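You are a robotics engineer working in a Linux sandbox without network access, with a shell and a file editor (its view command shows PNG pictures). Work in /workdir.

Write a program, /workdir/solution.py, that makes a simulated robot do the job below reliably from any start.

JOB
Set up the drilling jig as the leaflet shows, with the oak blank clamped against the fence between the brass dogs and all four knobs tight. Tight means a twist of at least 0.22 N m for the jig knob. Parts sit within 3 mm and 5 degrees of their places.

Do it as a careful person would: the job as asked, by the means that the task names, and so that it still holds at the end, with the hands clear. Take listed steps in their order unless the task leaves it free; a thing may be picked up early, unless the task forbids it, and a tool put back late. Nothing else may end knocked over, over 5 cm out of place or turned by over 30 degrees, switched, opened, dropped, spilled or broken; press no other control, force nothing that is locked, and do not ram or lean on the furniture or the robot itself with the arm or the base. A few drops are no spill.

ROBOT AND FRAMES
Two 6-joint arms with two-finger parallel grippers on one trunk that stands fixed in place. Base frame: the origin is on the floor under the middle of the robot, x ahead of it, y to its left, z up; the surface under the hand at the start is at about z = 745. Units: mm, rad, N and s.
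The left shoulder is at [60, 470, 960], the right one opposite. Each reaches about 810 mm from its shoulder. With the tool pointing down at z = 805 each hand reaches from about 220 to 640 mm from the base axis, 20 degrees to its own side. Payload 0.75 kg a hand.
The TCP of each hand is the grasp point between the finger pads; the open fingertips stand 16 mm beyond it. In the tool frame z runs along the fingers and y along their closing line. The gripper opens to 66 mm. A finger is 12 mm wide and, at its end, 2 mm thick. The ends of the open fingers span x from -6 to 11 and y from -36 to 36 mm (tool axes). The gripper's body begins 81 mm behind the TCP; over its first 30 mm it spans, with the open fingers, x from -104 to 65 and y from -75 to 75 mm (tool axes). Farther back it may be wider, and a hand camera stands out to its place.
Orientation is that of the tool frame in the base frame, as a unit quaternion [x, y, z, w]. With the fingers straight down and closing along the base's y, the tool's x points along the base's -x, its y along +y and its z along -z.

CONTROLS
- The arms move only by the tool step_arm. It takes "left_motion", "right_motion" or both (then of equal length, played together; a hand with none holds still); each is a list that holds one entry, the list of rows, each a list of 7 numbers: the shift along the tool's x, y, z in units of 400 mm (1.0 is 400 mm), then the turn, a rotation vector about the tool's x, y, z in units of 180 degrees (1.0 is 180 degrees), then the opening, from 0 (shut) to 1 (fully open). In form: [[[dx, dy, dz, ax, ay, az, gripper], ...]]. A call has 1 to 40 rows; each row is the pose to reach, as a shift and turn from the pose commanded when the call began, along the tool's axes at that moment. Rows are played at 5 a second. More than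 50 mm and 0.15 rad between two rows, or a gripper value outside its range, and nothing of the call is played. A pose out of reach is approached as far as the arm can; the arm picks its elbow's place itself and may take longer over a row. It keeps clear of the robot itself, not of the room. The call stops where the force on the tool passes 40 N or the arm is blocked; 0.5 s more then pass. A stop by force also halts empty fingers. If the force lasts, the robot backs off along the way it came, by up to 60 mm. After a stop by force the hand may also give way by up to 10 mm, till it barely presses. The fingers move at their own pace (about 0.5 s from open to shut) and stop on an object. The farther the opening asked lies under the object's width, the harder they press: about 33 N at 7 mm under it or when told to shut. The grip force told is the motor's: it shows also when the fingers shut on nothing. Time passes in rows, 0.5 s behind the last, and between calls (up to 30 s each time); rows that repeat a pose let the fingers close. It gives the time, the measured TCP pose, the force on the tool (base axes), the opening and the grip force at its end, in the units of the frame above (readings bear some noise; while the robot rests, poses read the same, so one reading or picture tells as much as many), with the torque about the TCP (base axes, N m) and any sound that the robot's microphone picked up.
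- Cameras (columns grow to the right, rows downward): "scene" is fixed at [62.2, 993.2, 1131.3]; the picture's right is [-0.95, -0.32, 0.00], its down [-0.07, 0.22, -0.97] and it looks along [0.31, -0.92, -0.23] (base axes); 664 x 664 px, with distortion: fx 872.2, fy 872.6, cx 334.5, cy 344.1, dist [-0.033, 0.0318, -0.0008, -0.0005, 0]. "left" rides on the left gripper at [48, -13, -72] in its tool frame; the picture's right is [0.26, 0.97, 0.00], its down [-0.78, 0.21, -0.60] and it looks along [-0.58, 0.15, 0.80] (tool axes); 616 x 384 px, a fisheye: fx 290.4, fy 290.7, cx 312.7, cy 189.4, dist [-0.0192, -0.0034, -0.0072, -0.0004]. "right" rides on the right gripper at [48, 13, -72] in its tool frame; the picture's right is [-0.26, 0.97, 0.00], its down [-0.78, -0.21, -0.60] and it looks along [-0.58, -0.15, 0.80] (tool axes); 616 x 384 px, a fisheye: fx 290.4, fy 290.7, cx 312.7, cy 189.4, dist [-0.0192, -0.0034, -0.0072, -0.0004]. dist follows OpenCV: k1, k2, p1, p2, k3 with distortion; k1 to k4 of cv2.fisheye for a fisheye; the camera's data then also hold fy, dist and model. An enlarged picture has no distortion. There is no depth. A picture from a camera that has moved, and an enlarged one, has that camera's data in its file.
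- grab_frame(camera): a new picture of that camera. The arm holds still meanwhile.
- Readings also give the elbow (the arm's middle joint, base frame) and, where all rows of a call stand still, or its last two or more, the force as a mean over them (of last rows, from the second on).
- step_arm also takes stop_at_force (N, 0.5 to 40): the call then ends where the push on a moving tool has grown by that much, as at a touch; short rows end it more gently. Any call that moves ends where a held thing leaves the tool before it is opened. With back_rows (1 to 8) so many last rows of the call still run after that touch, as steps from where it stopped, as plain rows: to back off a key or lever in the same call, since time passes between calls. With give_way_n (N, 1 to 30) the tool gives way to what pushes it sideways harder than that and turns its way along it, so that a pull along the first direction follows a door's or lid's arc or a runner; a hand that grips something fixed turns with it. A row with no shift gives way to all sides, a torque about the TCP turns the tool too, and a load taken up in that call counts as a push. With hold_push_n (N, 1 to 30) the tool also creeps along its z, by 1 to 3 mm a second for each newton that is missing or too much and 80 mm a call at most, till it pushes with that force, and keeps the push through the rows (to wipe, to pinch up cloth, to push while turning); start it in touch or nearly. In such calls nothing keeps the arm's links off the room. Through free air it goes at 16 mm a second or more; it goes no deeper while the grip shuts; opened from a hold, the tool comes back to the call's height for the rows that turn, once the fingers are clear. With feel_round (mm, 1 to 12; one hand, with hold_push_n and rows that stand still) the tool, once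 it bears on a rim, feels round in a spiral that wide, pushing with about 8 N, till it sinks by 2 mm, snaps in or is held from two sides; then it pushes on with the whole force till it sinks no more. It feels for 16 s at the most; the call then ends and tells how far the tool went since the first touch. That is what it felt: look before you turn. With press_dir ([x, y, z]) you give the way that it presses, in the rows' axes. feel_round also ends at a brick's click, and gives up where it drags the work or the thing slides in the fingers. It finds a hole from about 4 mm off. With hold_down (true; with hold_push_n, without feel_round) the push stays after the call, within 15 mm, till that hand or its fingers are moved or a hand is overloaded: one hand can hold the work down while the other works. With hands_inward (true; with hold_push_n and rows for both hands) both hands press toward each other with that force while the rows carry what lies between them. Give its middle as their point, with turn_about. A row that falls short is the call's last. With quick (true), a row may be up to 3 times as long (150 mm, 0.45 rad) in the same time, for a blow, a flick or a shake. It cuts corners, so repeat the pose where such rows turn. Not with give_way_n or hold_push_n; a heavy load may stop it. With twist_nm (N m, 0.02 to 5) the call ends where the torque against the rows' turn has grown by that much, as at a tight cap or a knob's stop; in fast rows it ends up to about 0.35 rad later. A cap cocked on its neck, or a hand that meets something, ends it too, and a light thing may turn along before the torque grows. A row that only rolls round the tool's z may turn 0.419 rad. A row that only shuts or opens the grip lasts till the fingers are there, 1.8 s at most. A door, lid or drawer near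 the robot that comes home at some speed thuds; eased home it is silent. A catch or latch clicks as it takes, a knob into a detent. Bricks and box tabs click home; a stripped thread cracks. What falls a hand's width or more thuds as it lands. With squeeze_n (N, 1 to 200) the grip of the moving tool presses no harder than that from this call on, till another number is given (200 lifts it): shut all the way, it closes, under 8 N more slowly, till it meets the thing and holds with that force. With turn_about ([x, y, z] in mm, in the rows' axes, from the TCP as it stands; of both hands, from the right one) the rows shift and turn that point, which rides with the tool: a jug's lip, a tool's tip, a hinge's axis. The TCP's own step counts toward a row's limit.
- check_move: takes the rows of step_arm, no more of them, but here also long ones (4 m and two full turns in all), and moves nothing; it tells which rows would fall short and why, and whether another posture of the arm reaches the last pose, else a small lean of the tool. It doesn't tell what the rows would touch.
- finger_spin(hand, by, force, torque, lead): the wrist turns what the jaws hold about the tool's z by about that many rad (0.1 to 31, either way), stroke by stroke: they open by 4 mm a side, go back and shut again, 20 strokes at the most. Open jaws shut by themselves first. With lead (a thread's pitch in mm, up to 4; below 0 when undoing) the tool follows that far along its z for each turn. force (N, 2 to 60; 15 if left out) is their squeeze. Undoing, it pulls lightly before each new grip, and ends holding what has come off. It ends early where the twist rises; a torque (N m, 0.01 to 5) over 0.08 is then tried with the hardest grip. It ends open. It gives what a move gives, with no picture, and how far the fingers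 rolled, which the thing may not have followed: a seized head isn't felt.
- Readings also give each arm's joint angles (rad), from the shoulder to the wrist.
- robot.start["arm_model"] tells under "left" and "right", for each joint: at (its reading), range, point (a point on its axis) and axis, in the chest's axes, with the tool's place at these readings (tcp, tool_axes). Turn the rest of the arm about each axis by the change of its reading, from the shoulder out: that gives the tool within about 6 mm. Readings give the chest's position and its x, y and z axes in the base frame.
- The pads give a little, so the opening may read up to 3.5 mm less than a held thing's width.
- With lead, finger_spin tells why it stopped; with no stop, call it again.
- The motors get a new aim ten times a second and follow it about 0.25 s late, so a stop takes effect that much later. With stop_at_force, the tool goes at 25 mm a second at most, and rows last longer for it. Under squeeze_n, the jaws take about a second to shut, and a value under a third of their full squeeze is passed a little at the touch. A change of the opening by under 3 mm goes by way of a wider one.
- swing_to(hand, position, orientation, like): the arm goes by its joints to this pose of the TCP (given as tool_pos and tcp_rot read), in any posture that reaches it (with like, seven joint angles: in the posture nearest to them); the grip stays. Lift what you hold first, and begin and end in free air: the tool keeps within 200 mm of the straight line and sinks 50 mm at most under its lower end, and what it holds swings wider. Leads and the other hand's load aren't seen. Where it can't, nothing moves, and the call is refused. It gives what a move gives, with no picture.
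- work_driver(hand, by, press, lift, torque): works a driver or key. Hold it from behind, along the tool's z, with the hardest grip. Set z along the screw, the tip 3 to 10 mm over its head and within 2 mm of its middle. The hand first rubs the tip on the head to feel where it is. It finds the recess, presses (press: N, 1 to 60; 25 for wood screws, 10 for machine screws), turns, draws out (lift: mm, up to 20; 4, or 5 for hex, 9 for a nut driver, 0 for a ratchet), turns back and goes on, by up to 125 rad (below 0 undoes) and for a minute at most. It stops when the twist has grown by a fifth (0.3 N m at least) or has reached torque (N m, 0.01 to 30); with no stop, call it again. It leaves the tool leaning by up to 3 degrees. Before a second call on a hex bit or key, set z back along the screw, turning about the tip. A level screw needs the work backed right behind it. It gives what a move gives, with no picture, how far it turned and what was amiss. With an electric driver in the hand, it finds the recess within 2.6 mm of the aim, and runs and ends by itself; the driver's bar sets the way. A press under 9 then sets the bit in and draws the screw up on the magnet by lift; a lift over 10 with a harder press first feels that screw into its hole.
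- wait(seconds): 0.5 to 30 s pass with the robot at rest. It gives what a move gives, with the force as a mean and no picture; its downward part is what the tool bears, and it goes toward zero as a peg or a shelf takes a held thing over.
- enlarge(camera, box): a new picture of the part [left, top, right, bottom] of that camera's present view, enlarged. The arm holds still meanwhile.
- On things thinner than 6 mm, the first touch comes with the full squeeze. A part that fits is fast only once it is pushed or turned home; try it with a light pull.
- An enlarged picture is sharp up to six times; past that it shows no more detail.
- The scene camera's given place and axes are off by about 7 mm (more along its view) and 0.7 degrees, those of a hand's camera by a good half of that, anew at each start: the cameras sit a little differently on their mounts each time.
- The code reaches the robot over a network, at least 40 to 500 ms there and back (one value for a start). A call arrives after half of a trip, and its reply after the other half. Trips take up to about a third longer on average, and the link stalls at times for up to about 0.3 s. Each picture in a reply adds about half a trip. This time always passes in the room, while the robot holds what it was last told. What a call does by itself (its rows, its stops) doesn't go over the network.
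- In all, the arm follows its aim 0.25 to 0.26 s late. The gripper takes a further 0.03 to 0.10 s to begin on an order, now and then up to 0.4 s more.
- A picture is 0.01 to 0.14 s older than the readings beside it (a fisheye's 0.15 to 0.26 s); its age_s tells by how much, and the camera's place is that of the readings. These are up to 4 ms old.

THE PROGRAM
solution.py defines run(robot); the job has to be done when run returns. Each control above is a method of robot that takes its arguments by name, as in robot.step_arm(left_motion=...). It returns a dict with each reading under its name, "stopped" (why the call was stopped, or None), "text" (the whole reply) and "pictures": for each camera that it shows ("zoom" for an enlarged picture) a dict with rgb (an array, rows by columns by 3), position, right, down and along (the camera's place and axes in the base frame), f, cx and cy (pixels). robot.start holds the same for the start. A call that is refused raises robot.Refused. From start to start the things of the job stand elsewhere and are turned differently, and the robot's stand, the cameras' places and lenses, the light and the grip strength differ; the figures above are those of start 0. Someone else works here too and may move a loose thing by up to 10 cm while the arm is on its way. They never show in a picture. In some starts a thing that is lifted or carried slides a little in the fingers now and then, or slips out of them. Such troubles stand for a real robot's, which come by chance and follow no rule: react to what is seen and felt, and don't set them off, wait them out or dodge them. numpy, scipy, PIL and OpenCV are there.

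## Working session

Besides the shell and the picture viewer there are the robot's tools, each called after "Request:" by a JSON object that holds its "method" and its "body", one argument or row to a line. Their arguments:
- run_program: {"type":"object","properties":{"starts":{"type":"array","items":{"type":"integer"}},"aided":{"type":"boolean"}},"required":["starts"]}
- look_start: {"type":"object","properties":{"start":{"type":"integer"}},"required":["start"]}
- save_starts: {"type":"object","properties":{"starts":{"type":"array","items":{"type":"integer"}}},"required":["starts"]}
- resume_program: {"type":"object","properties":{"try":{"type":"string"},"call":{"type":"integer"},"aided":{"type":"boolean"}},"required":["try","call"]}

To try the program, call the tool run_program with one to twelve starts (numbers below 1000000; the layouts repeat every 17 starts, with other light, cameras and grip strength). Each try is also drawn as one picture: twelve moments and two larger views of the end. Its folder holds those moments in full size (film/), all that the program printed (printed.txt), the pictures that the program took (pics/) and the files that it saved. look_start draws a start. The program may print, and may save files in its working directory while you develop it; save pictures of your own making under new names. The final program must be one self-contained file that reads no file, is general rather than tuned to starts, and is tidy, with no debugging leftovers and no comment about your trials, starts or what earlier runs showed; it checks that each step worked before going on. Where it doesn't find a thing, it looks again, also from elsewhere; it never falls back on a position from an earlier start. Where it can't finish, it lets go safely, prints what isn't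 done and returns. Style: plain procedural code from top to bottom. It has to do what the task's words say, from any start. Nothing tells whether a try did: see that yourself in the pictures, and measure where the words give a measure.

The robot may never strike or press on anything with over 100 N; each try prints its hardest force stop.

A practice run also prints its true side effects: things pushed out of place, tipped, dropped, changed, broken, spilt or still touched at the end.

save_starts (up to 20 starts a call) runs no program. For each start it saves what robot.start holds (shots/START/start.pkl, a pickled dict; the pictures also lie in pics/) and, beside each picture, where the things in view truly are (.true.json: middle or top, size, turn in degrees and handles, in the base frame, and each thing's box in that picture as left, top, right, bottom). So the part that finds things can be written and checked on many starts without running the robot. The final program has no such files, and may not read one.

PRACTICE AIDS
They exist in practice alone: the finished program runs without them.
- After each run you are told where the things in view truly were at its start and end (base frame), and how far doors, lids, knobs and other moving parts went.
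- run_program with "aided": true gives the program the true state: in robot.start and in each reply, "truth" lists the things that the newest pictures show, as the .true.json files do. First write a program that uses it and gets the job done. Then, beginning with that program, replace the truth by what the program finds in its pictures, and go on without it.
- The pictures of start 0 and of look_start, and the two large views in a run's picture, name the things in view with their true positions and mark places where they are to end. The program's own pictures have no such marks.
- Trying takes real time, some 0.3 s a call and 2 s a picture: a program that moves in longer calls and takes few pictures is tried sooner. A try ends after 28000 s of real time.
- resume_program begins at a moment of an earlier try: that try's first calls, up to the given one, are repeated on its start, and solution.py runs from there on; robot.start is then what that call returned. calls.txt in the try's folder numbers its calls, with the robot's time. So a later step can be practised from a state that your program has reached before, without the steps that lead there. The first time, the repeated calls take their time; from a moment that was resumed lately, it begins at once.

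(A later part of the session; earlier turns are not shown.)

```bash
cd /workdir; cat src/p1.py src/p2.py
```

```text
"""Sets up the drilling jig. Lengths are in mm and angles in rad unless a name says degrees.

The hand cameras find the plate, which also serves as the target on which both arms are
calibrated. Each part is then found, grasped, measured in the hand, put in and checked.
"""
from itertools import product

import cv2
import numpy as np
from scipy.spatial.transform import Rotation

X, Y, Z = np.eye(3)
DEG = np.pi / 180
TABLE, MAT = 745.0, 756.0

SHOULDER = {'left': np.array([60.0, 470.0, 959.9]), 'right': np.array([60.0, -470.0, 959.9])}
SIGN = {'left': np.array([-1.0, 1, 1, -1, 1, -1]), 'right': np.ones(6)}
UPPER, BEND, FORE, HAND = 305.86, 0.1957, 300.1, 199.7
JOINTS = [0, 1, 3, 4, 5, 6]
LOW = np.array([-3.05, -1.81, 0.50, -3.05, 0.15, -3.05]) + 0.03
HIGH = np.array([3.05, 1.22, 3.10, 3.05, 2.19, 3.05]) - 0.03
LENS = np.array([48.5, 0.0, -73.0])
FULL_OPENING = 66.0

WORLD = {}
ARMS = {}
PARTS = []


class GaveUp(Exception):
    """The job cannot go on."""


# ---------------------------------------------------------------- geometry

def rot(w):
    return cv2.Rodrigues(np.asarray(w, float))[0]


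def turn_of(R):
    return Rotation.from_matrix(R).as_rotvec()


def pose(p=(0, 0, 0), R=None):
    T = np.eye(4)
    T[:3, 3] = p
    if R is not None:
        T[:3, :3] = R
    return T


def spin(angle, axis=Z):
    return pose(R=rot(angle * axis))


def inv(T):
    return pose(-T[:3, :3].T @ T[:3, 3], T[:3, :3].T)


def apply(T, points):
    return np.asarray(points, float) @ T[:3, :3].T + T[:3, 3]


def twist(d):
    return pose(d[:3], rot(d[3:]))


def gap(A, B):
    """Shift and turn that take pose A to pose B, in base axes."""
    return np.r_[B[:3, 3] - A[:3, 3], turn_of(B[:3, :3] @ A[:3, :3].T)]


def shifted(T, d):
    return pose(d) @ T


def heading(T):
    return np.arctan2(T[1, 0], T[0, 0])


def length(v):
    return float(np.linalg.norm(v))


def wrap(angle, period=2 * np.pi):
    return (angle + period / 2) % period - period / 2


def hand_pose(p, yaw=0.0, tilt=0.0, roll=0.0):
    """The camera looks towards yaw; with tilt the fingers lean that way too."""
    return pose(p, rot(yaw * Z) @ rot((np.pi - tilt) * Y) @ rot(roll * X))


# ---------------------------------------------------------------- arm model

def chain(h, q, jacobian=False):
    base = rot(q[0] * Z)
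    fore = base @ rot((q[1] + q[2]) * Y)
    rolled = fore @ rot(q[3] * Z)
    R = rolled @ rot(q[4] * Y) @ rot(q[5] * Z)
    elbow = SHOULDER[h] + UPPER * base @ rot((q[1] + BEND) * Y)[:, 2]
    wrist = elbow + FORE * fore[:, 2]
    T = pose(wrist + HAND * R[:, 2], R)
    if not jacobian:
        return T
    axes = np.array([Z, base[:, 1], base[:, 1], fore[:, 2], rolled[:, 1], R[:, 2]])
    points = np.array([SHOULDER[h], SHOULDER[h], elbow, wrist, wrist, wrist])
    return T, np.vstack([np.cross(axes, T[:3, 3] - points).T, axes.T])


def about(point, d):
    return pose(point) @ twist(d) @ pose(-point)


def set_errors(h, errors):
    """Errors of an arm: six joint offsets, the place of its base and the mount of its camera."""
    ARMS[h].update(errors=errors, base=about(SHOULDER[h], errors[6:12]), mount=about(LENS, errors[12:]))


def true_pose(h, q=None):
    arm = ARMS[h]
    return arm['base'] @ chain(h, (arm['q'] if q is None else q) + arm['errors'][:6])


def joints_for(h, T, slack=0.0):
    """Joint readings at which the tool truly is at T, or None where the arm does not reach."""
    arm = ARMS[h]
    T = inv(arm['base']) @ T
    w = T[:3, 3] - HAND * T[:3, 2] - SHOULDER[h]
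    cosine = (w @ w - UPPER ** 2 - FORE ** 2) / (2 * UPPER * FORE)
    if abs(cosine) >= 1:
        return None
    fold = np.arccos(cosine)
    swing = np.arctan2(w[1], w[0])
    pitch = np.arctan2(np.hypot(w[0], w[1]), w[2]) - np.arctan2(FORE * np.sin(fold), UPPER + FORE * cosine)
    M = (rot(swing * Z) @ rot((pitch + fold) * Y)).T @ T[:3, :3]
    q = np.array([swing, pitch - BEND, fold + BEND, np.arctan2(M[1, 2], M[0, 2]),
                  np.arccos(np.clip(M[2, 2], -1, 1)), np.arctan2(M[2, 1], -M[2, 0])]) - arm['errors'][:6]
    return q if np.all(q > LOW + slack) and np.all(q < HIGH - slack) else None


# ---------------------------------------------------------------- motion

def note(reply):
    """Keep the readings; the tool's finer position sharpens the rounded joint angles."""
    weight = np.r_[[25.0] * 3, [1200.0] * 3]
    for h, arm in ARMS.items():
        q = np.array(reply[h + '_joint angles'])[JOINTS] * SIGN[h]
        read = pose(reply[h + '_tool_pos'], Rotation.from_quat(reply[h + '_tcp_rot']).as_matrix())
        T, J = chain(h, q, True)
        J = J * weight[:, None]
        arm['q'] = q + np.linalg.solve(J.T @ J + np.eye(6) / 0.0006 ** 2, J.T @ (gap(T, read) * weight))
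        arm['width'] = reply[h + '_gripper_width']
    return reply


def begin(robot):
    WORLD.clear()
    PARTS.clear()
    WORLD['robot'] = robot
    for h in SHOULDER:
        ARMS[h] = dict(command=np.array(robot.start['arm_model'][h]['at'])[JOINTS] * SIGN[h],
                       opening=FULL_OPENING, held=None, parked=False, adrift=False, sightings=[],
                       lag=np.array([[0, -15, -8, 0, 0, 0], [4, 12, 5, 2, 2, 3]]).T / 1000.0,
                       doubt=np.diag([3, 8, 5, 2, 2, 2, 2, 4, 3, 1, 1, 2]) ** 2 / 1e6)
        set_errors(h, np.zeros(18))
    note(robot.start)


def send(h, commands, openings=None, **options):
    """Play joint commands, one a row; steps too long for a row are divided."""
    arm = ARMS[h]
    openings = np.broadcast_to(arm['opening'] if openings is None else openings, len(commands))
    steps, last, before = [], arm['command'], chain(h, arm['command'])
    for q, opening in zip(commands, openings):
        after = chain(h, q)
        d = gap(before, after)
        rolls_only = np.abs(q - last)[:5].max() < 1e-9
        count = int(max(length(d[:3]) / 44, length(d[3:]) / (0.4 if rolls_only else 0.14))) + 1
        steps += [(last + (q - last) * (k + 1) / count, opening) for k in range(count)]
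        last, before = q, after
    for first in range(0, len(steps), 40):
        origin, rows = inv(chain(h, arm['command'])), []
        for q, opening in steps[first:first + 40]:
            D = origin @ chain(h, q)
            rows.append(np.r_[D[:3, 3] / 400, turn_of(D[:3, :3]) / np.pi, opening / FULL_OPENING].tolist())
        reply = note(WORLD['robot'].step_arm(**{h + '_motion': [rows]}, **options))
        arm.update(command=q, opening=float(opening))
        if reply['stopped']:
            resync(h, arm['q'] + arm['lag'][:, 0])
            break
    return reply


def learn_lag(h, way, travelled):
    """Track each joint's sag and its friction band from how far it stays behind its command.
    Near full reach the arm's own aim is slack along the reach, which tells nothing of either."""
    arm, moved, loaded = ARMS[h], np.flatnonzero(way), np.array([0, 1, 1, 0, 0, 0])
    slack = np.array([0, -0.5, 1, 0, -0.5, 0]) * 0.004 / np.sin((arm['q'][2] - BEND) / 2)
    noise = (np.eye(6) * 0.003 ** 2 + np.outer(slack, slack))[np.ix_(moved, moved)]
    doubt = arm['doubt'] + np.diag(np.r_[0.0002 + (0.0006 + 0.003 * loaded) * travelled, 0.0001 + 0.0007 * loaded * travelled] ** 2)
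    H, state = np.hstack([np.eye(6), np.diag(way)])[moved], arm['lag'].T.ravel()
    gain = doubt @ H.T @ np.linalg.inv(H @ doubt @ H.T + noise)
    state = state + gain @ ((arm['command'] - arm['q'])[moved] - H @ state)
    arm.update(lag=np.c_[state[:6], np.clip(state[6:], 0.0015, 0.03)], doubt=doubt - gain @ H @ doubt)


def lead(h, start, targets, pace):
    """Commands that take the joints through the targets, each leading by its friction band."""
    commands, way = [], np.zeros(6)
    for q in targets:
        way = np.where(np.abs(q - start) > 0.0005, np.sign(q - start), 0)
        d = gap(chain(h, start), chain(h, q))
        count = int(max(length(d[:3]), length(d[3:]) * 260, np.abs(q - start).max() * 130) / pace) + 1
        ahead = ARMS[h]['lag'][:, 0] + way * ARMS[h]['lag'][:, 1]
        commands += [start + (q - start) * (k + 1) / count + ahead for k in range(count)]
        start = q
    return commands, way


def drive(h, targets, pace=35.0, opening=None, free=True, rest=1):
    """Move through joint targets at about pace mm a row. Free: nothing is touched on the way."""
    start = ARMS[h]['q']
    commands, way = lead(h, start, targets, pace)
    reply = send(h, commands + commands[-1:] * rest, opening)
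    if free and not reply['stopped']:
        moved = ARMS[h]['q'] - (targets[-2] if len(targets) > 1 else start)
        learn_lag(h, way * (way * moved > 0.0004), min(1.0, length(ARMS[h]['q'] - start)))
    return reply


def resync(h, q):
    """Go to joint angles by an absolute order, after which the commanded pose is known exactly."""
    T, robot = chain(h, q), WORLD['robot']
    ARMS[h].update(command=q, adrift=False)
    try:
        note(robot.swing_to(hand=h, position=T[:3, 3].tolist(), like=np.insert(q * SIGN[h], 2, 0).tolist(),
                            orientation=Rotation.from_matrix(T[:3, :3]).as_quat().tolist()))
    except robot.Refused:
        print('  refused')  # dev
        ARMS[h]['adrift'] = True


# ---------------------------------------------------------------- shapes
# A part's frame lies in the middle of its underside, x along its length. An edge point is a
# row of: position, direction, the normals of its two faces and the way out of the part.

def edge_line(a, b, first, second, out, step):
    a, b = np.array(a, float), np.array(b, float)
    count = max(3, int(length(b - a) / step))
    points = a + (np.arange(count)[:, None] + 0.5) / count * (b - a)
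    return np.hstack([points, np.tile(np.r_[(b - a) / length(b - a), first, second, out], (count, 1))])


def edge_ring(centre, radius, face=Z, hole=False, count=20):
    angles = np.arange(count) * 2 * np.pi / count
    radial = np.c_[np.cos(angles), np.sin(angles), 0 * angles]
    faces = np.tile(face, (count, 1))
    rest = (0 * radial, -radial) if hole else (radial, radial + faces)
    return np.hstack([centre + radius * radial, np.cross(Z, radial), faces, *rest])


def edge_box(half_x, half_y, height, step):
    half, rows = np.array([half_x, half_y, height / 2]), []
    for k in range(3):
        i, j = (k + 1) % 3, (k + 2) % 3
        along = np.eye(3)[k] * (half[k] - 1)
        for first in (np.eye(3)[i], -np.eye(3)[i]):
            for second in (np.eye(3)[j], -np.eye(3)[j]):
                middle = height / 2 * Z + (first + second) * (half - 0.15)
                rows.append(edge_line(middle - along, middle + along, first, second, first + second, step))
    return np.vstack(rows)


def edge_rim(centre, half_x, half_y, step, hole):
    corners = np.array(centre) + np.array([[-1, -1, 0], [1, -1, 0], [1, 1, 0], [-1, 1, 0]]) * [half_x, half_y, 0]
    return np.vstack([edge_line(corners[k], corners[(k + 1) % 4], Z, *((0 * Z, -out) if hole else (out, out)), step)
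                      for k, out in enumerate((-Y, X, Y, -X))])


def edge_holes(places, radius, height):
    return [edge_ring(np.array([x, 0, z]), radius, face, True, 12) for x in places for z, face in ((height, Z), (0, -Z))]


def knob_outline(z, face):
    angles = np.arange(48) * np.pi / 24
    radius = 18.6 + 2.3 * np.cos(6 * angles)
    points = np.c_[radius * np.cos(angles), radius * np.sin(angles), 0 * angles + z]
    along = np.roll(points, -1, 0) - np.roll(points, 1, 0)
    along /= np.linalg.norm(along, axis=1)[:, None]
    out = np.cross(along, Z)
    return np.hstack([points, along, np.tile(face, (48, 1)), out, out])


STUDS = [(70, -120, 79), (70, 120, 79), (-22, -55, 75), (-22, 55, 75)]

# edges; rods (x, y, radius, bottom, top) whose outline depends on the view;
# solids (x, y, half length, half width or 0 if round, bottom, top); period of the part's symmetry
SHAPES = {
    'plate': dict(edges=np.vstack([edge_rim((0, 0, 30), 99.85, 149.85, 7, False), edge_rim((29, 0, 30), 25.6, 25.6, 4, True)]
                                  + [edge_ring(np.array([x, side * y, 30]), radius, Z, True)
                                     for x, y, radius in ((30, 90.2, 9.9), (-70, 55, 8.45)) for side in (-1, 1)]),
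                  rods=[(x, y, 4, 33, top - 2) for x, y, top in STUDS],
                  solids=[(0, 0, 100, 150, 0, 30)] + [(x, y, 4, 0, 30, top) for x, y, top in STUDS],
                  period=2 * np.pi),
    'strip': dict(edges=edge_box(50, 4, 8, 4), rods=[], solids=[(0, 0, 50, 4, 0, 8)], period=np.pi),
    'insert': dict(edges=edge_box(25, 25, 18, 3), rods=[], solids=[(0, 0, 25, 25, 0, 18)], period=np.pi / 2),
    'inlay': dict(edges=edge_rim((0, 0, 18), 25.6, 25.6, 3, False), rods=[], solids=[(0, 0, 25, 25, 0, 18)], period=np.pi / 2),
    'fence': dict(edges=np.vstack([edge_box(150, 14, 36, 6)] + edge_holes((-120, 120), 4.9, 36)), rods=[],
                  solids=[(0, 0, 150, 14, 0, 36)], period=np.pi),
    'blank': dict(edges=edge_box(80, 25, 18, 4), rods=[], solids=[(0, 0, 80, 25, 0, 18)], period=np.pi),
    'arm': dict(edges=np.vstack([edge_box(60, 12, 14, 4)] + edge_holes((0, -48), 5.1, 14)), rods=[],
                solids=[(0, 0, 60, 12, 0, 14)], period=2 * np.pi),
    'dog': dict(edges=np.vstack([edge_ring(39.6 * Z, 9.1, count=28), edge_ring(0.4 * Z, 9.1, -Z)]), rods=[(0, 0, 9.5, 3, 37)],
                solids=[(0, 0, 9.5, 0, 0, 40)], period=0),
    'post': dict(edges=np.vstack([edge_ring(36 * Z, 7.9), edge_ring(0.3 * Z, 7.8, -Z), edge_ring(43.6 * Z, 4.2, count=10)]),
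                 rods=[(0, 0, 8, 2, 34), (0, 0, 4.4, 37, 43)], solids=[(0, 0, 8, 0, 0, 36), (0, 0, 4.4, 0, 36, 45)], period=0),
    'washer': dict(edges=np.vstack([edge_ring(2 * Z, 12, count=32), edge_ring(0 * Z, 12, -Z, count=32)] + edge_holes((0,), 4.5, 2)),
                   rods=[], solids=[(0, 0, 12, 0, 0, 2)], period=0),
    'knob': dict(edges=np.vstack([knob_outline(21.6, Z), knob_outline(12.5, -Z), edge_ring(23 * Z, 5.8, Z, True, 24),
                                  edge_ring(23 * Z, 4.2, Z, True, 16), edge_ring(0 * Z, 10.5, -Z)]),
                 rods=[(0, 0, 10.5, 1, 9)], solids=[(0, 0, 10.5, 0, 0, 12), (0, 0, 20.5, 0, 12, 23)], period=np.pi / 3),
}

# cross-sections of a finger in the tool frame: z, least x, greatest x, inner and outer y beyond half the opening
FINGER = np.array([[16, -2.5, 7.8, 0, 2], [0, -9.5, 12, 0.5, 10], [-27, -21, 19, 3, 23],
                   [-41, -27, 28, 4, 28], [-62, -27, 28, 4, 28]], float)


def outline(kind, eye):
    """The edge points of a part that face an eye (in the part's frame), and which are on its silhouette."""
    rows = [SHAPES[kind]['edges']]
    for x, y, radius, bottom, top in SHAPES[kind]['rods']:
        towards = np.array([eye[0] - x, eye[1] - y, 0])
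        if length(towards) > radius + 1:
            for side in (-1, 1):
                out = rot(side * np.arccos(radius / length(towards)) * Z) @ towards / length(towards)
                foot = np.array([x, y, 0]) + radius * out
                rows.append(edge_line(foot + bottom * Z, foot + top * Z, towards / length(towards), 0 * Z, out, 3.0))
< truncated lines 340-342 >
...inalg.norm(sight, axis=1)[:, None]
    first, second = (sight * rows[:, 6:9]).sum(1), (sight * rows[:, 9:12]).sum(1)
    rim = np.minimum(first, second) <= 0
    seen = (np.maximum(first, second) > 0) & (rim | (np.minimum(first, second) > 0.2)) & (np.abs((sight * rows[:, 3:6]).sum(1)) < 0.96)
    if kind == 'knob':
        at_grip = rows[:, :2] + sight[:, :2] * ((14 - rows[:, 2:3]) / np.maximum(sight[:, 2:], 0.05))
        seen &= (rows[:, 2] > 12) | (np.linalg.norm(at_grip, axis=1) > 20)
        seen &= (rows[:, 2] < 22.5) | (sight[:, 2] > 0.3)
    return rows[seen], rim[seen] | (kind == 'plate')


def shadowed(points, eye, things):
    """Which points the eye cannot see behind the solids of the given (kind, pose) pairs."""
    hidden = np.zeros(len(points), bool)
    for kind, T in things:
        local = inv(T)
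        origin = apply(local, eye)
        ray = apply(local, points) - origin + 1e-9
        for x, y, half_x, half_y, bottom, top in SHAPES[kind]['solids']:
            reach = np.array([half_x, half_y or half_x]) + 0.7
            a = (np.r_[[x, y] - reach, bottom + 0.4] - origin) / ray
            b = (np.r_[[x, y] + reach, top - 0.4] - origin) / ray
            enter, leave = np.minimum(a, b).max(1), np.maximum(a, b).min(1)
            hidden |= (enter < leave) & (enter < 0.99) & (leave > 0)
    return hidden


# ---------------------------------------------------------------- pictures

def project(view, points):
    Q = apply(inv(view['camera']), points)
    radius = np.hypot(Q[..., 0], Q[..., 1]) + 1e-9
    angle = np.arctan2(radius, Q[..., 2])
    square, k = np.minimum(angle * angle, 1.5), view['dist']
    scale = angle * (1 + square * (k[0] + square * (k[1] + square * (k[2] + square * k[3])))) / radius
    return np.stack([Q[..., 0] * scale * view['f'] + view['cx'], Q[..., 1] * scale * view['fy'] + view['cy']], -1)


def sample(image, uv, outside=0):
    uv = np.asarray(uv, np.float32)
    if not uv.size:
        return np.zeros(uv.shape[:-1] + image.shape[2:], image.dtype)
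    if uv.ndim == 2:
        return sample(image, uv[None], outside)[0]
    return cv2.remap(image, uv[..., 0], uv[..., 1], cv2.INTER_LINEAR, borderValue=outside)


def aim_view(view):
    view['tool'] = true_pose(view['hand'], view['q'])
    view['camera'] = view['tool'] @ ARMS[view['hand']]['mount'] @ ARMS[view['hand']]['lens']


def past_fingers(view):
    mask = cv2.erode((cv2.blur(view['rgb'].max(2), (5, 5)) > 6).astype(np.uint8), np.ones((9, 9), np.uint8))
    for side in (-1, 1):
        corners = [project(view, apply(view['tool'], [[x, side * (view['width'] / 2 + y), z + 0.7]
                                                     for x in (x0 - 1, x1 + 1) for y in (y0 - 0.8, y1 + 1)]))
                   for z, x0, x1, y0, y1 in FINGER]
        for pair in zip(corners, corners[1:]):
            cv2.fillConvexPoly(mask, cv2.convexHull(np.round(np.vstack(pair)).astype(np.int32)), 0)
    return mask


def make_view(h, picture):
    """A picture with its camera's calibrated pose and a mask of the pixels that show the room."""
    arm = ARMS[h]
    view = {key: picture[key] for key in ('rgb', 'f', 'fy', 'cx', 'cy', 'dist')}
    axes = Rotation.from_matrix(np.array([picture['right'], picture['down'], picture['along']]).T).as_matrix()
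    T, J = chain(h, arm['q'], True)
    lens = arm.setdefault('lens', inv(T) @ pose(picture['position'], axes))
    crept = gap(T, pose(picture['position'], axes) @ inv(lens))
    arm['q'] = arm['q'] + np.linalg.solve(J, crept)
    view.update(hand=h, q=arm['q'], width=arm['width'], still=length(crept[:3]) < 1.0)
    aim_view(view)
    dark = (cv2.GaussianBlur(view['rgb'], (0, 0), 1).max(2) < 66).astype(np.uint8)
    labels = cv2.connectedComponents(cv2.morphologyEx(dark, cv2.MORPH_OPEN, np.ones((3, 3), np.uint8)))[1]
    border = np.unique(np.r_[labels[-1], labels[:, 0], labels[:, -1]])
    blocked = np.isin(labels, border[border > 0]).astype(np.uint8)
    view['clear'] = 1 - cv2.dilate(blocked, np.ones((7, 7), np.uint8))
    view['open'] = past_fingers(view)
    return view


def look(h):
    """A picture from one hand; it is taken again if the arm was still creeping."""
    for _ in range(2):
        view = make_view(h, WORLD['robot'].grab_frame(camera=h)['pictures'][h])
        if view['still']:
            break
    return view


def ramp(value, zero, one):
    return np.clip((value - zero) / (one - zero), 0, 1)


def likeness(view, kind):
    """For each pixel, from 0 to 1, how well its colour, taken relative to the mat's, suits a kind of
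    thing. Where the red is overexposed, the warmth is guessed from the other two colours."""
    image = cv2.GaussianBlur(view['rgb'], (0, 0), 0.8).astype(np.float32)
    if kind == 'plate':
        pale = image.min(2)
        return ramp(pale / np.percentile(pale[view['clear'] > 0], 88), 0.66, 0.86).astype(np.float32)
    red, green, blue = np.log(image / ARMS[view['hand']]['tint'] + 0.03).transpose(2, 0, 1)
    light, warm, yellow = (red + green + blue) / 3, red - green, green - blue
    warm = np.where(image[..., 0] > 248, np.maximum(warm, np.minimum(0.8 * yellow, 0.3)), warm)
    crimson, brass = ramp(warm - yellow, 0.35, 0.65), ramp(yellow - 0.5 * warm, 0.3, 0.5)
    oak = ramp(yellow, 0.1, 0.18) * ramp(warm, 0.08, 0.16) * ramp(warm, 0.46, 0.38) * (1 - brass)
    return {'mat': lambda: ramp(np.hypot(warm, yellow), 0.11, 0.06) * ramp(np.abs(light), 0.55, 0.4),
            'arm': lambda: crimson,
            'dog': lambda: brass,
            'post': lambda: ramp(-warm - yellow, 0.35, 0.7),
            'fence': lambda: ramp(warm, 0.26, 0.37) * (1 - crimson) * (1 - brass),
            'knob': lambda: ramp(-light, 0.35, 0.65) * ramp(np.hypot(warm - 0.08, yellow), 0.3, 0.18),
            'washer': lambda: ramp(warm - yellow, 0.04, 0.1) * ramp(np.abs(warm + yellow), 0.17, 0.09) * ramp(light, -0.6, -0.4),
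            }.get(kind, lambda: oak)().astype(np.float32)


def mask_for(view, kind):
    """Knobs and washers can look as dark as the fingers, so they go by the fingers' known shape."""
    return view['open' if kind in ('knob', 'washer') else 'clear']


def edge_offsets(image, mask, uv, normal, reach, signed):
    """How far along its normal each edge point lies from the nearest strong edge of the picture,
    whether there is one, and how much brighter its inner side is (from -1 to 1)."""
    steps = np.arange(-reach - 1.5, reach + 1.51, 0.5)
    line = uv[:, None] + steps[None, :, None] * normal[:, None]
    along = np.c_[-normal[:, 1], normal[:, 0]][:, None]
    profile = (sample(image, line - along) + sample(image, line) + sample(image, line + along)) / 3
    change = profile[:, :-4] - profile[:, 4:]
    strength = np.maximum(change, 0) * 60 if signed else np.linalg.norm(change, axis=2) / 2
    middle, steps = strength[:, 1:-1], steps[3:-3]
    peak = (middle >= strength[:, :-2]) & (middle > strength[:, 2:]) & (sample(mask, line[:, 3:-3]) > 0)
    score = peak * np.minimum(middle, 40) * np.exp(-(steps / reach) ** 2)
    best, rows = score.argmax(1), np.arange(len(uv))
    a, b, c = (strength[rows, best + k] for k in range(3))
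    glare = 0 * b if signed else np.tanh(change[rows, best + 1].mean(1) / 60)
    return steps[best] + 0.25 * (a - c) / np.minimum(a - 2 * b + c, -1e-6), (score.max(1) > 0) & (b > 5), glare


def edge_terms(kind, member, T, view, image, reach, others):
    """Offsets of the edges of a part, which sits at member in the frame T, in one view; and their derivatives
    by a twist in that frame and by glare, which widens whatever is bright. A grey image is a colour's likeness."""
    eye = view['camera'][:3, 3]
    rows, rim = outline(kind, apply(inv(T @ member), eye))
    rows = rows[rim] if image.ndim == 2 else rows
    rows = rows @ np.kron(np.eye(5), member[:3, :3].T) + np.r_[member[:3, 3], np.zeros(12)]
    points = apply(T, rows[:, :3])
    uv = project(view, points)
    mask = mask_for(view, kind)
    keep = (sample(mask, uv) > 0) & (uv.min(1) > 3) & np.all(uv < np.array(mask.shape[::-1]) - 4, 1)
    keep &= ~shadowed(points, eye, [other for other in others if other[0] != kind or kind != 'fence'])
    if not keep.any():
        return np.zeros((0, 7)), np.zeros(0), np.zeros(0, bool), len(rows)
    total, rows, points, uv = len(rows), rows[keep], points[keep], uv[keep]
    slope = np.stack([(project(view, points + 0.1 * T[:3, k]) - uv) / 0.1 for k in range(3)], 2)
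    along, out = (np.einsum('nij,nj->ni', slope, rows[:, k:k + 3]) for k in (3, 12))
    normal = np.c_[-along[:, 1], along[:, 0]] / (np.linalg.norm(along, axis=1)[:, None] + 1e-9)
    normal *= np.where((normal * out).sum(1) < 0, -1, 1)[:, None]
    pull = np.einsum('ni,nij->nj', normal, slope)
    offsets, found, glare = edge_offsets(image, mask, uv, normal, reach, image.ndim == 2)
    return np.c_[pull, np.cross(rows[:, :3], pull), glare], offsets, found, total


def fit(kind, start, views, spread, reaches, others=(), frame=None, by_colour=0, riders=()):
    """Fit a part's edges to the views. Spread: how far (mm, degrees) it may lie from the start, in
    the axes of frame (the base's by default). The first by_colour rounds use the colour's outline.
    Riders: kinds and places of parts that are fixed to it."""
    axes = start[:3, :3] if frame is None else frame[:3, :3].T @ start[:3, :3]
    root = np.diag([0, 0, 0, 0, 0, 0, 1 / 0.4])
    root[:6, :6] = np.kron(np.eye(2), axes) / (np.array(spread) * [1, 1, 1, DEG, DEG, DEG])[:, None]
    prior, T = root.T @ root, start
    images = [likeness(view, kind) for view in views] if by_colour else None
    for k, reach in enumerate(reaches):
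        if k == by_colour:
            images = [view['rgb'].astype(np.float32) for view in views]
        terms = [edge_terms(*member, T, view, image, reach, others)
                 for view, image in zip(views, images) for member in [(kind, pose()), *riders]]
        J, offsets, found = (np.concatenate([term[n] for term in terms]) for n in range(3))
        away = inv(start) @ T
        away, d = np.r_[away[:3, 3], turn_of(away[:3, :3]), 0], np.zeros(7)
        for width in (1.0, 0.5, 0.3, 0.25, 0.25):
            weight = found / (1 + ((offsets - J @ d) / (width * reach)) ** 2) ** 2 / (0.3 * reach) ** 2
            information = J.T @ (J * weight[:, None]) + prior
            d = np.linalg.solve(information, J.T @ (weight * offsets) - prior @ away)
        T = T @ twist(d[:6])
    good = int((found & (np.abs(offsets - J @ d) < 0.9)).sum())
    return dict(pose=T, good=good, match=good / max(len(found), 1), seen=len(found) / max(sum(t[3] for t in terms), 1),
                covariance=np.linalg.inv(information)[:6, :6], glare=d[6])


def from_above(views, kind, z, low, high, cell):
    """A map of the colour's likeness on the level z, averaged over the views, and how often each cell is seen."""
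    xs, ys = np.meshgrid(np.arange(low[0], high[0], cell), np.arange(low[1], high[1], cell))
    points = np.stack([xs, ys, 0 * xs + z], -1)
    total, count = np.zeros(xs.shape, np.float32), np.zeros(xs.shape, np.float32)
    for view in views:
        uv = project(view, points)
        sight = view['camera'][:3, 3] - points
        weight = sample(mask_for(view, kind), uv) * (sight[..., 2] / np.linalg.norm(sight, axis=2)) ** 4
        total += weight * sample(likeness(view, kind), uv)
        count += weight
    return total / np.maximum(count, 1e-6), count


def ring_map(views, z, low, high, cell):
    """A map of how well the edges round each place on the level z form a washer's rim and hole, in the best view.
    Bare steel mirrors its surroundings, so its colour tells little."""
    xs, ys = np.meshgrid(np.arange(low[0], high[0], cell), np.arange(low[1], high[1], cell))
    points, best = np.stack([xs, ys, 0 * xs + z], -1), np.zeros(xs.shape, np.float32)
    steps = np.arange(-12, 13) * cell
    offsets = steps + 1j * steps[:, None] + 1e-9
    ring = sum(share * np.exp(-(np.abs(offsets) - radius) ** 2) for radius, share in ((12, 1.0), (4.5, 0.7)))
    kernel = ring / ring.sum() * (offsets / np.abs(offsets)) ** 2
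    for view in views:
        uv = project(view, points)
        image = sample(np.log(view['rgb'].astype(np.float32) + 20), uv)
        slope = ((cv2.Sobel(image, -1, 1, 0) + 1j * cv2.Sobel(image, -1, 0, 1)) ** 2).sum(2) * sample(view['open'], uv)
        slope /= np.abs(slope) + 0.3
        score = cv2.filter2D(slope.real, -1, kernel.real) + cv2.filter2D(slope.imag, -1, kernel.imag)
        sight = view['camera'][:3, 3] - points
        best = np.maximum(best, score * ramp(sight[..., 2] / np.linalg.norm(sight, axis=2), 0.4, 0.85))
    return best.astype(np.float32)


def footprint(half_x, half_y, yaw, cell, rim):
    """A kernel that averages over a rectangle (or disc) and subtracts the mean of a rim around it."""
    size = int((np.hypot(half_x, half_y) + 1.5 * rim) / cell) + 1
    xs, ys = np.meshgrid(*[np.arange(-size, size + 1) * cell] * 2)
    u, v = xs * np.cos(yaw) + ys * np.sin(yaw), ys * np.cos(yaw) - xs * np.sin(yaw)
    beyond = np.maximum(np.abs(u) - half_x, np.abs(v) - half_y) if half_y else np.hypot(u, v) - half_x
    inside, around = (beyond < 0) & (beyond > -2 * rim), (beyond > 0.2 * rim) & (beyond < 1.2 * rim)
    return (inside / inside.sum() - 0.7 * around / around.sum()).astype(np.float32)


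def peaks(image, half_x, half_y, yaws, low, cell, rim, most, least):
    """The best places (score, x, y, yaw) for a footprint in a map."""
    scores = np.array([cv2.filter2D(image, -1, footprint(half_x, half_y, yaw, cell, rim), borderType=cv2.BORDER_CONSTANT)
                       for yaw in yaws])
    best, found = scores.max(0), []
    while len(found) < most and best.max() > least:
        row, column = np.unravel_index(best.argmax(), best.shape)
        found.append((float(best[row, column]), low[0] + column * cell, low[1] + row * cell, yaws[scores[:, row, column].argmax()]))
        cv2.circle(best, (int(column), int(row)), int(max(0.6 * half_x, 20) / cell), -1.0, -1)
    return found


def search_plate(view, others=()):
    """Find the plate anywhere in a view, also with a camera that is some degrees off."""
    low, high = (250, -650), (800, 350)
    pale, count = from_above([view], 'plate', MAT + 30, low, high, 5)
    pale = np.where(count > 0.02, pale, 0.5).astype(np.float32)
    fits = []
    for _, x, y, yaw in peaks(pale, 100, 150, np.arange(-36, 37, 6) * DEG, low, 5, 22, 4, 0.2):
        for dx, dy in ((0, 0), (15, 0), (-15, 0), (30, 0), (-30, 0), (0, 20), (0, -20)):
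            start = pose([x + dx, y + dy, MAT], rot(yaw * Z))
            fits.append(fit('plate', start, [view], (40, 40, 20, 4, 4, 8), (24, 18, 14, 10, 7, 5, 4, 3, 2, 2), others, by_colour=5))
            if fits[-1]['match'] > 0.7 and fits[-1]['good'] > 120:
                return fits[-1]
    best = max(fits, key=lambda f: f['good'], default=None)
    return best if best and best['match'] > 0.55 and best['good'] > 70 else None
```

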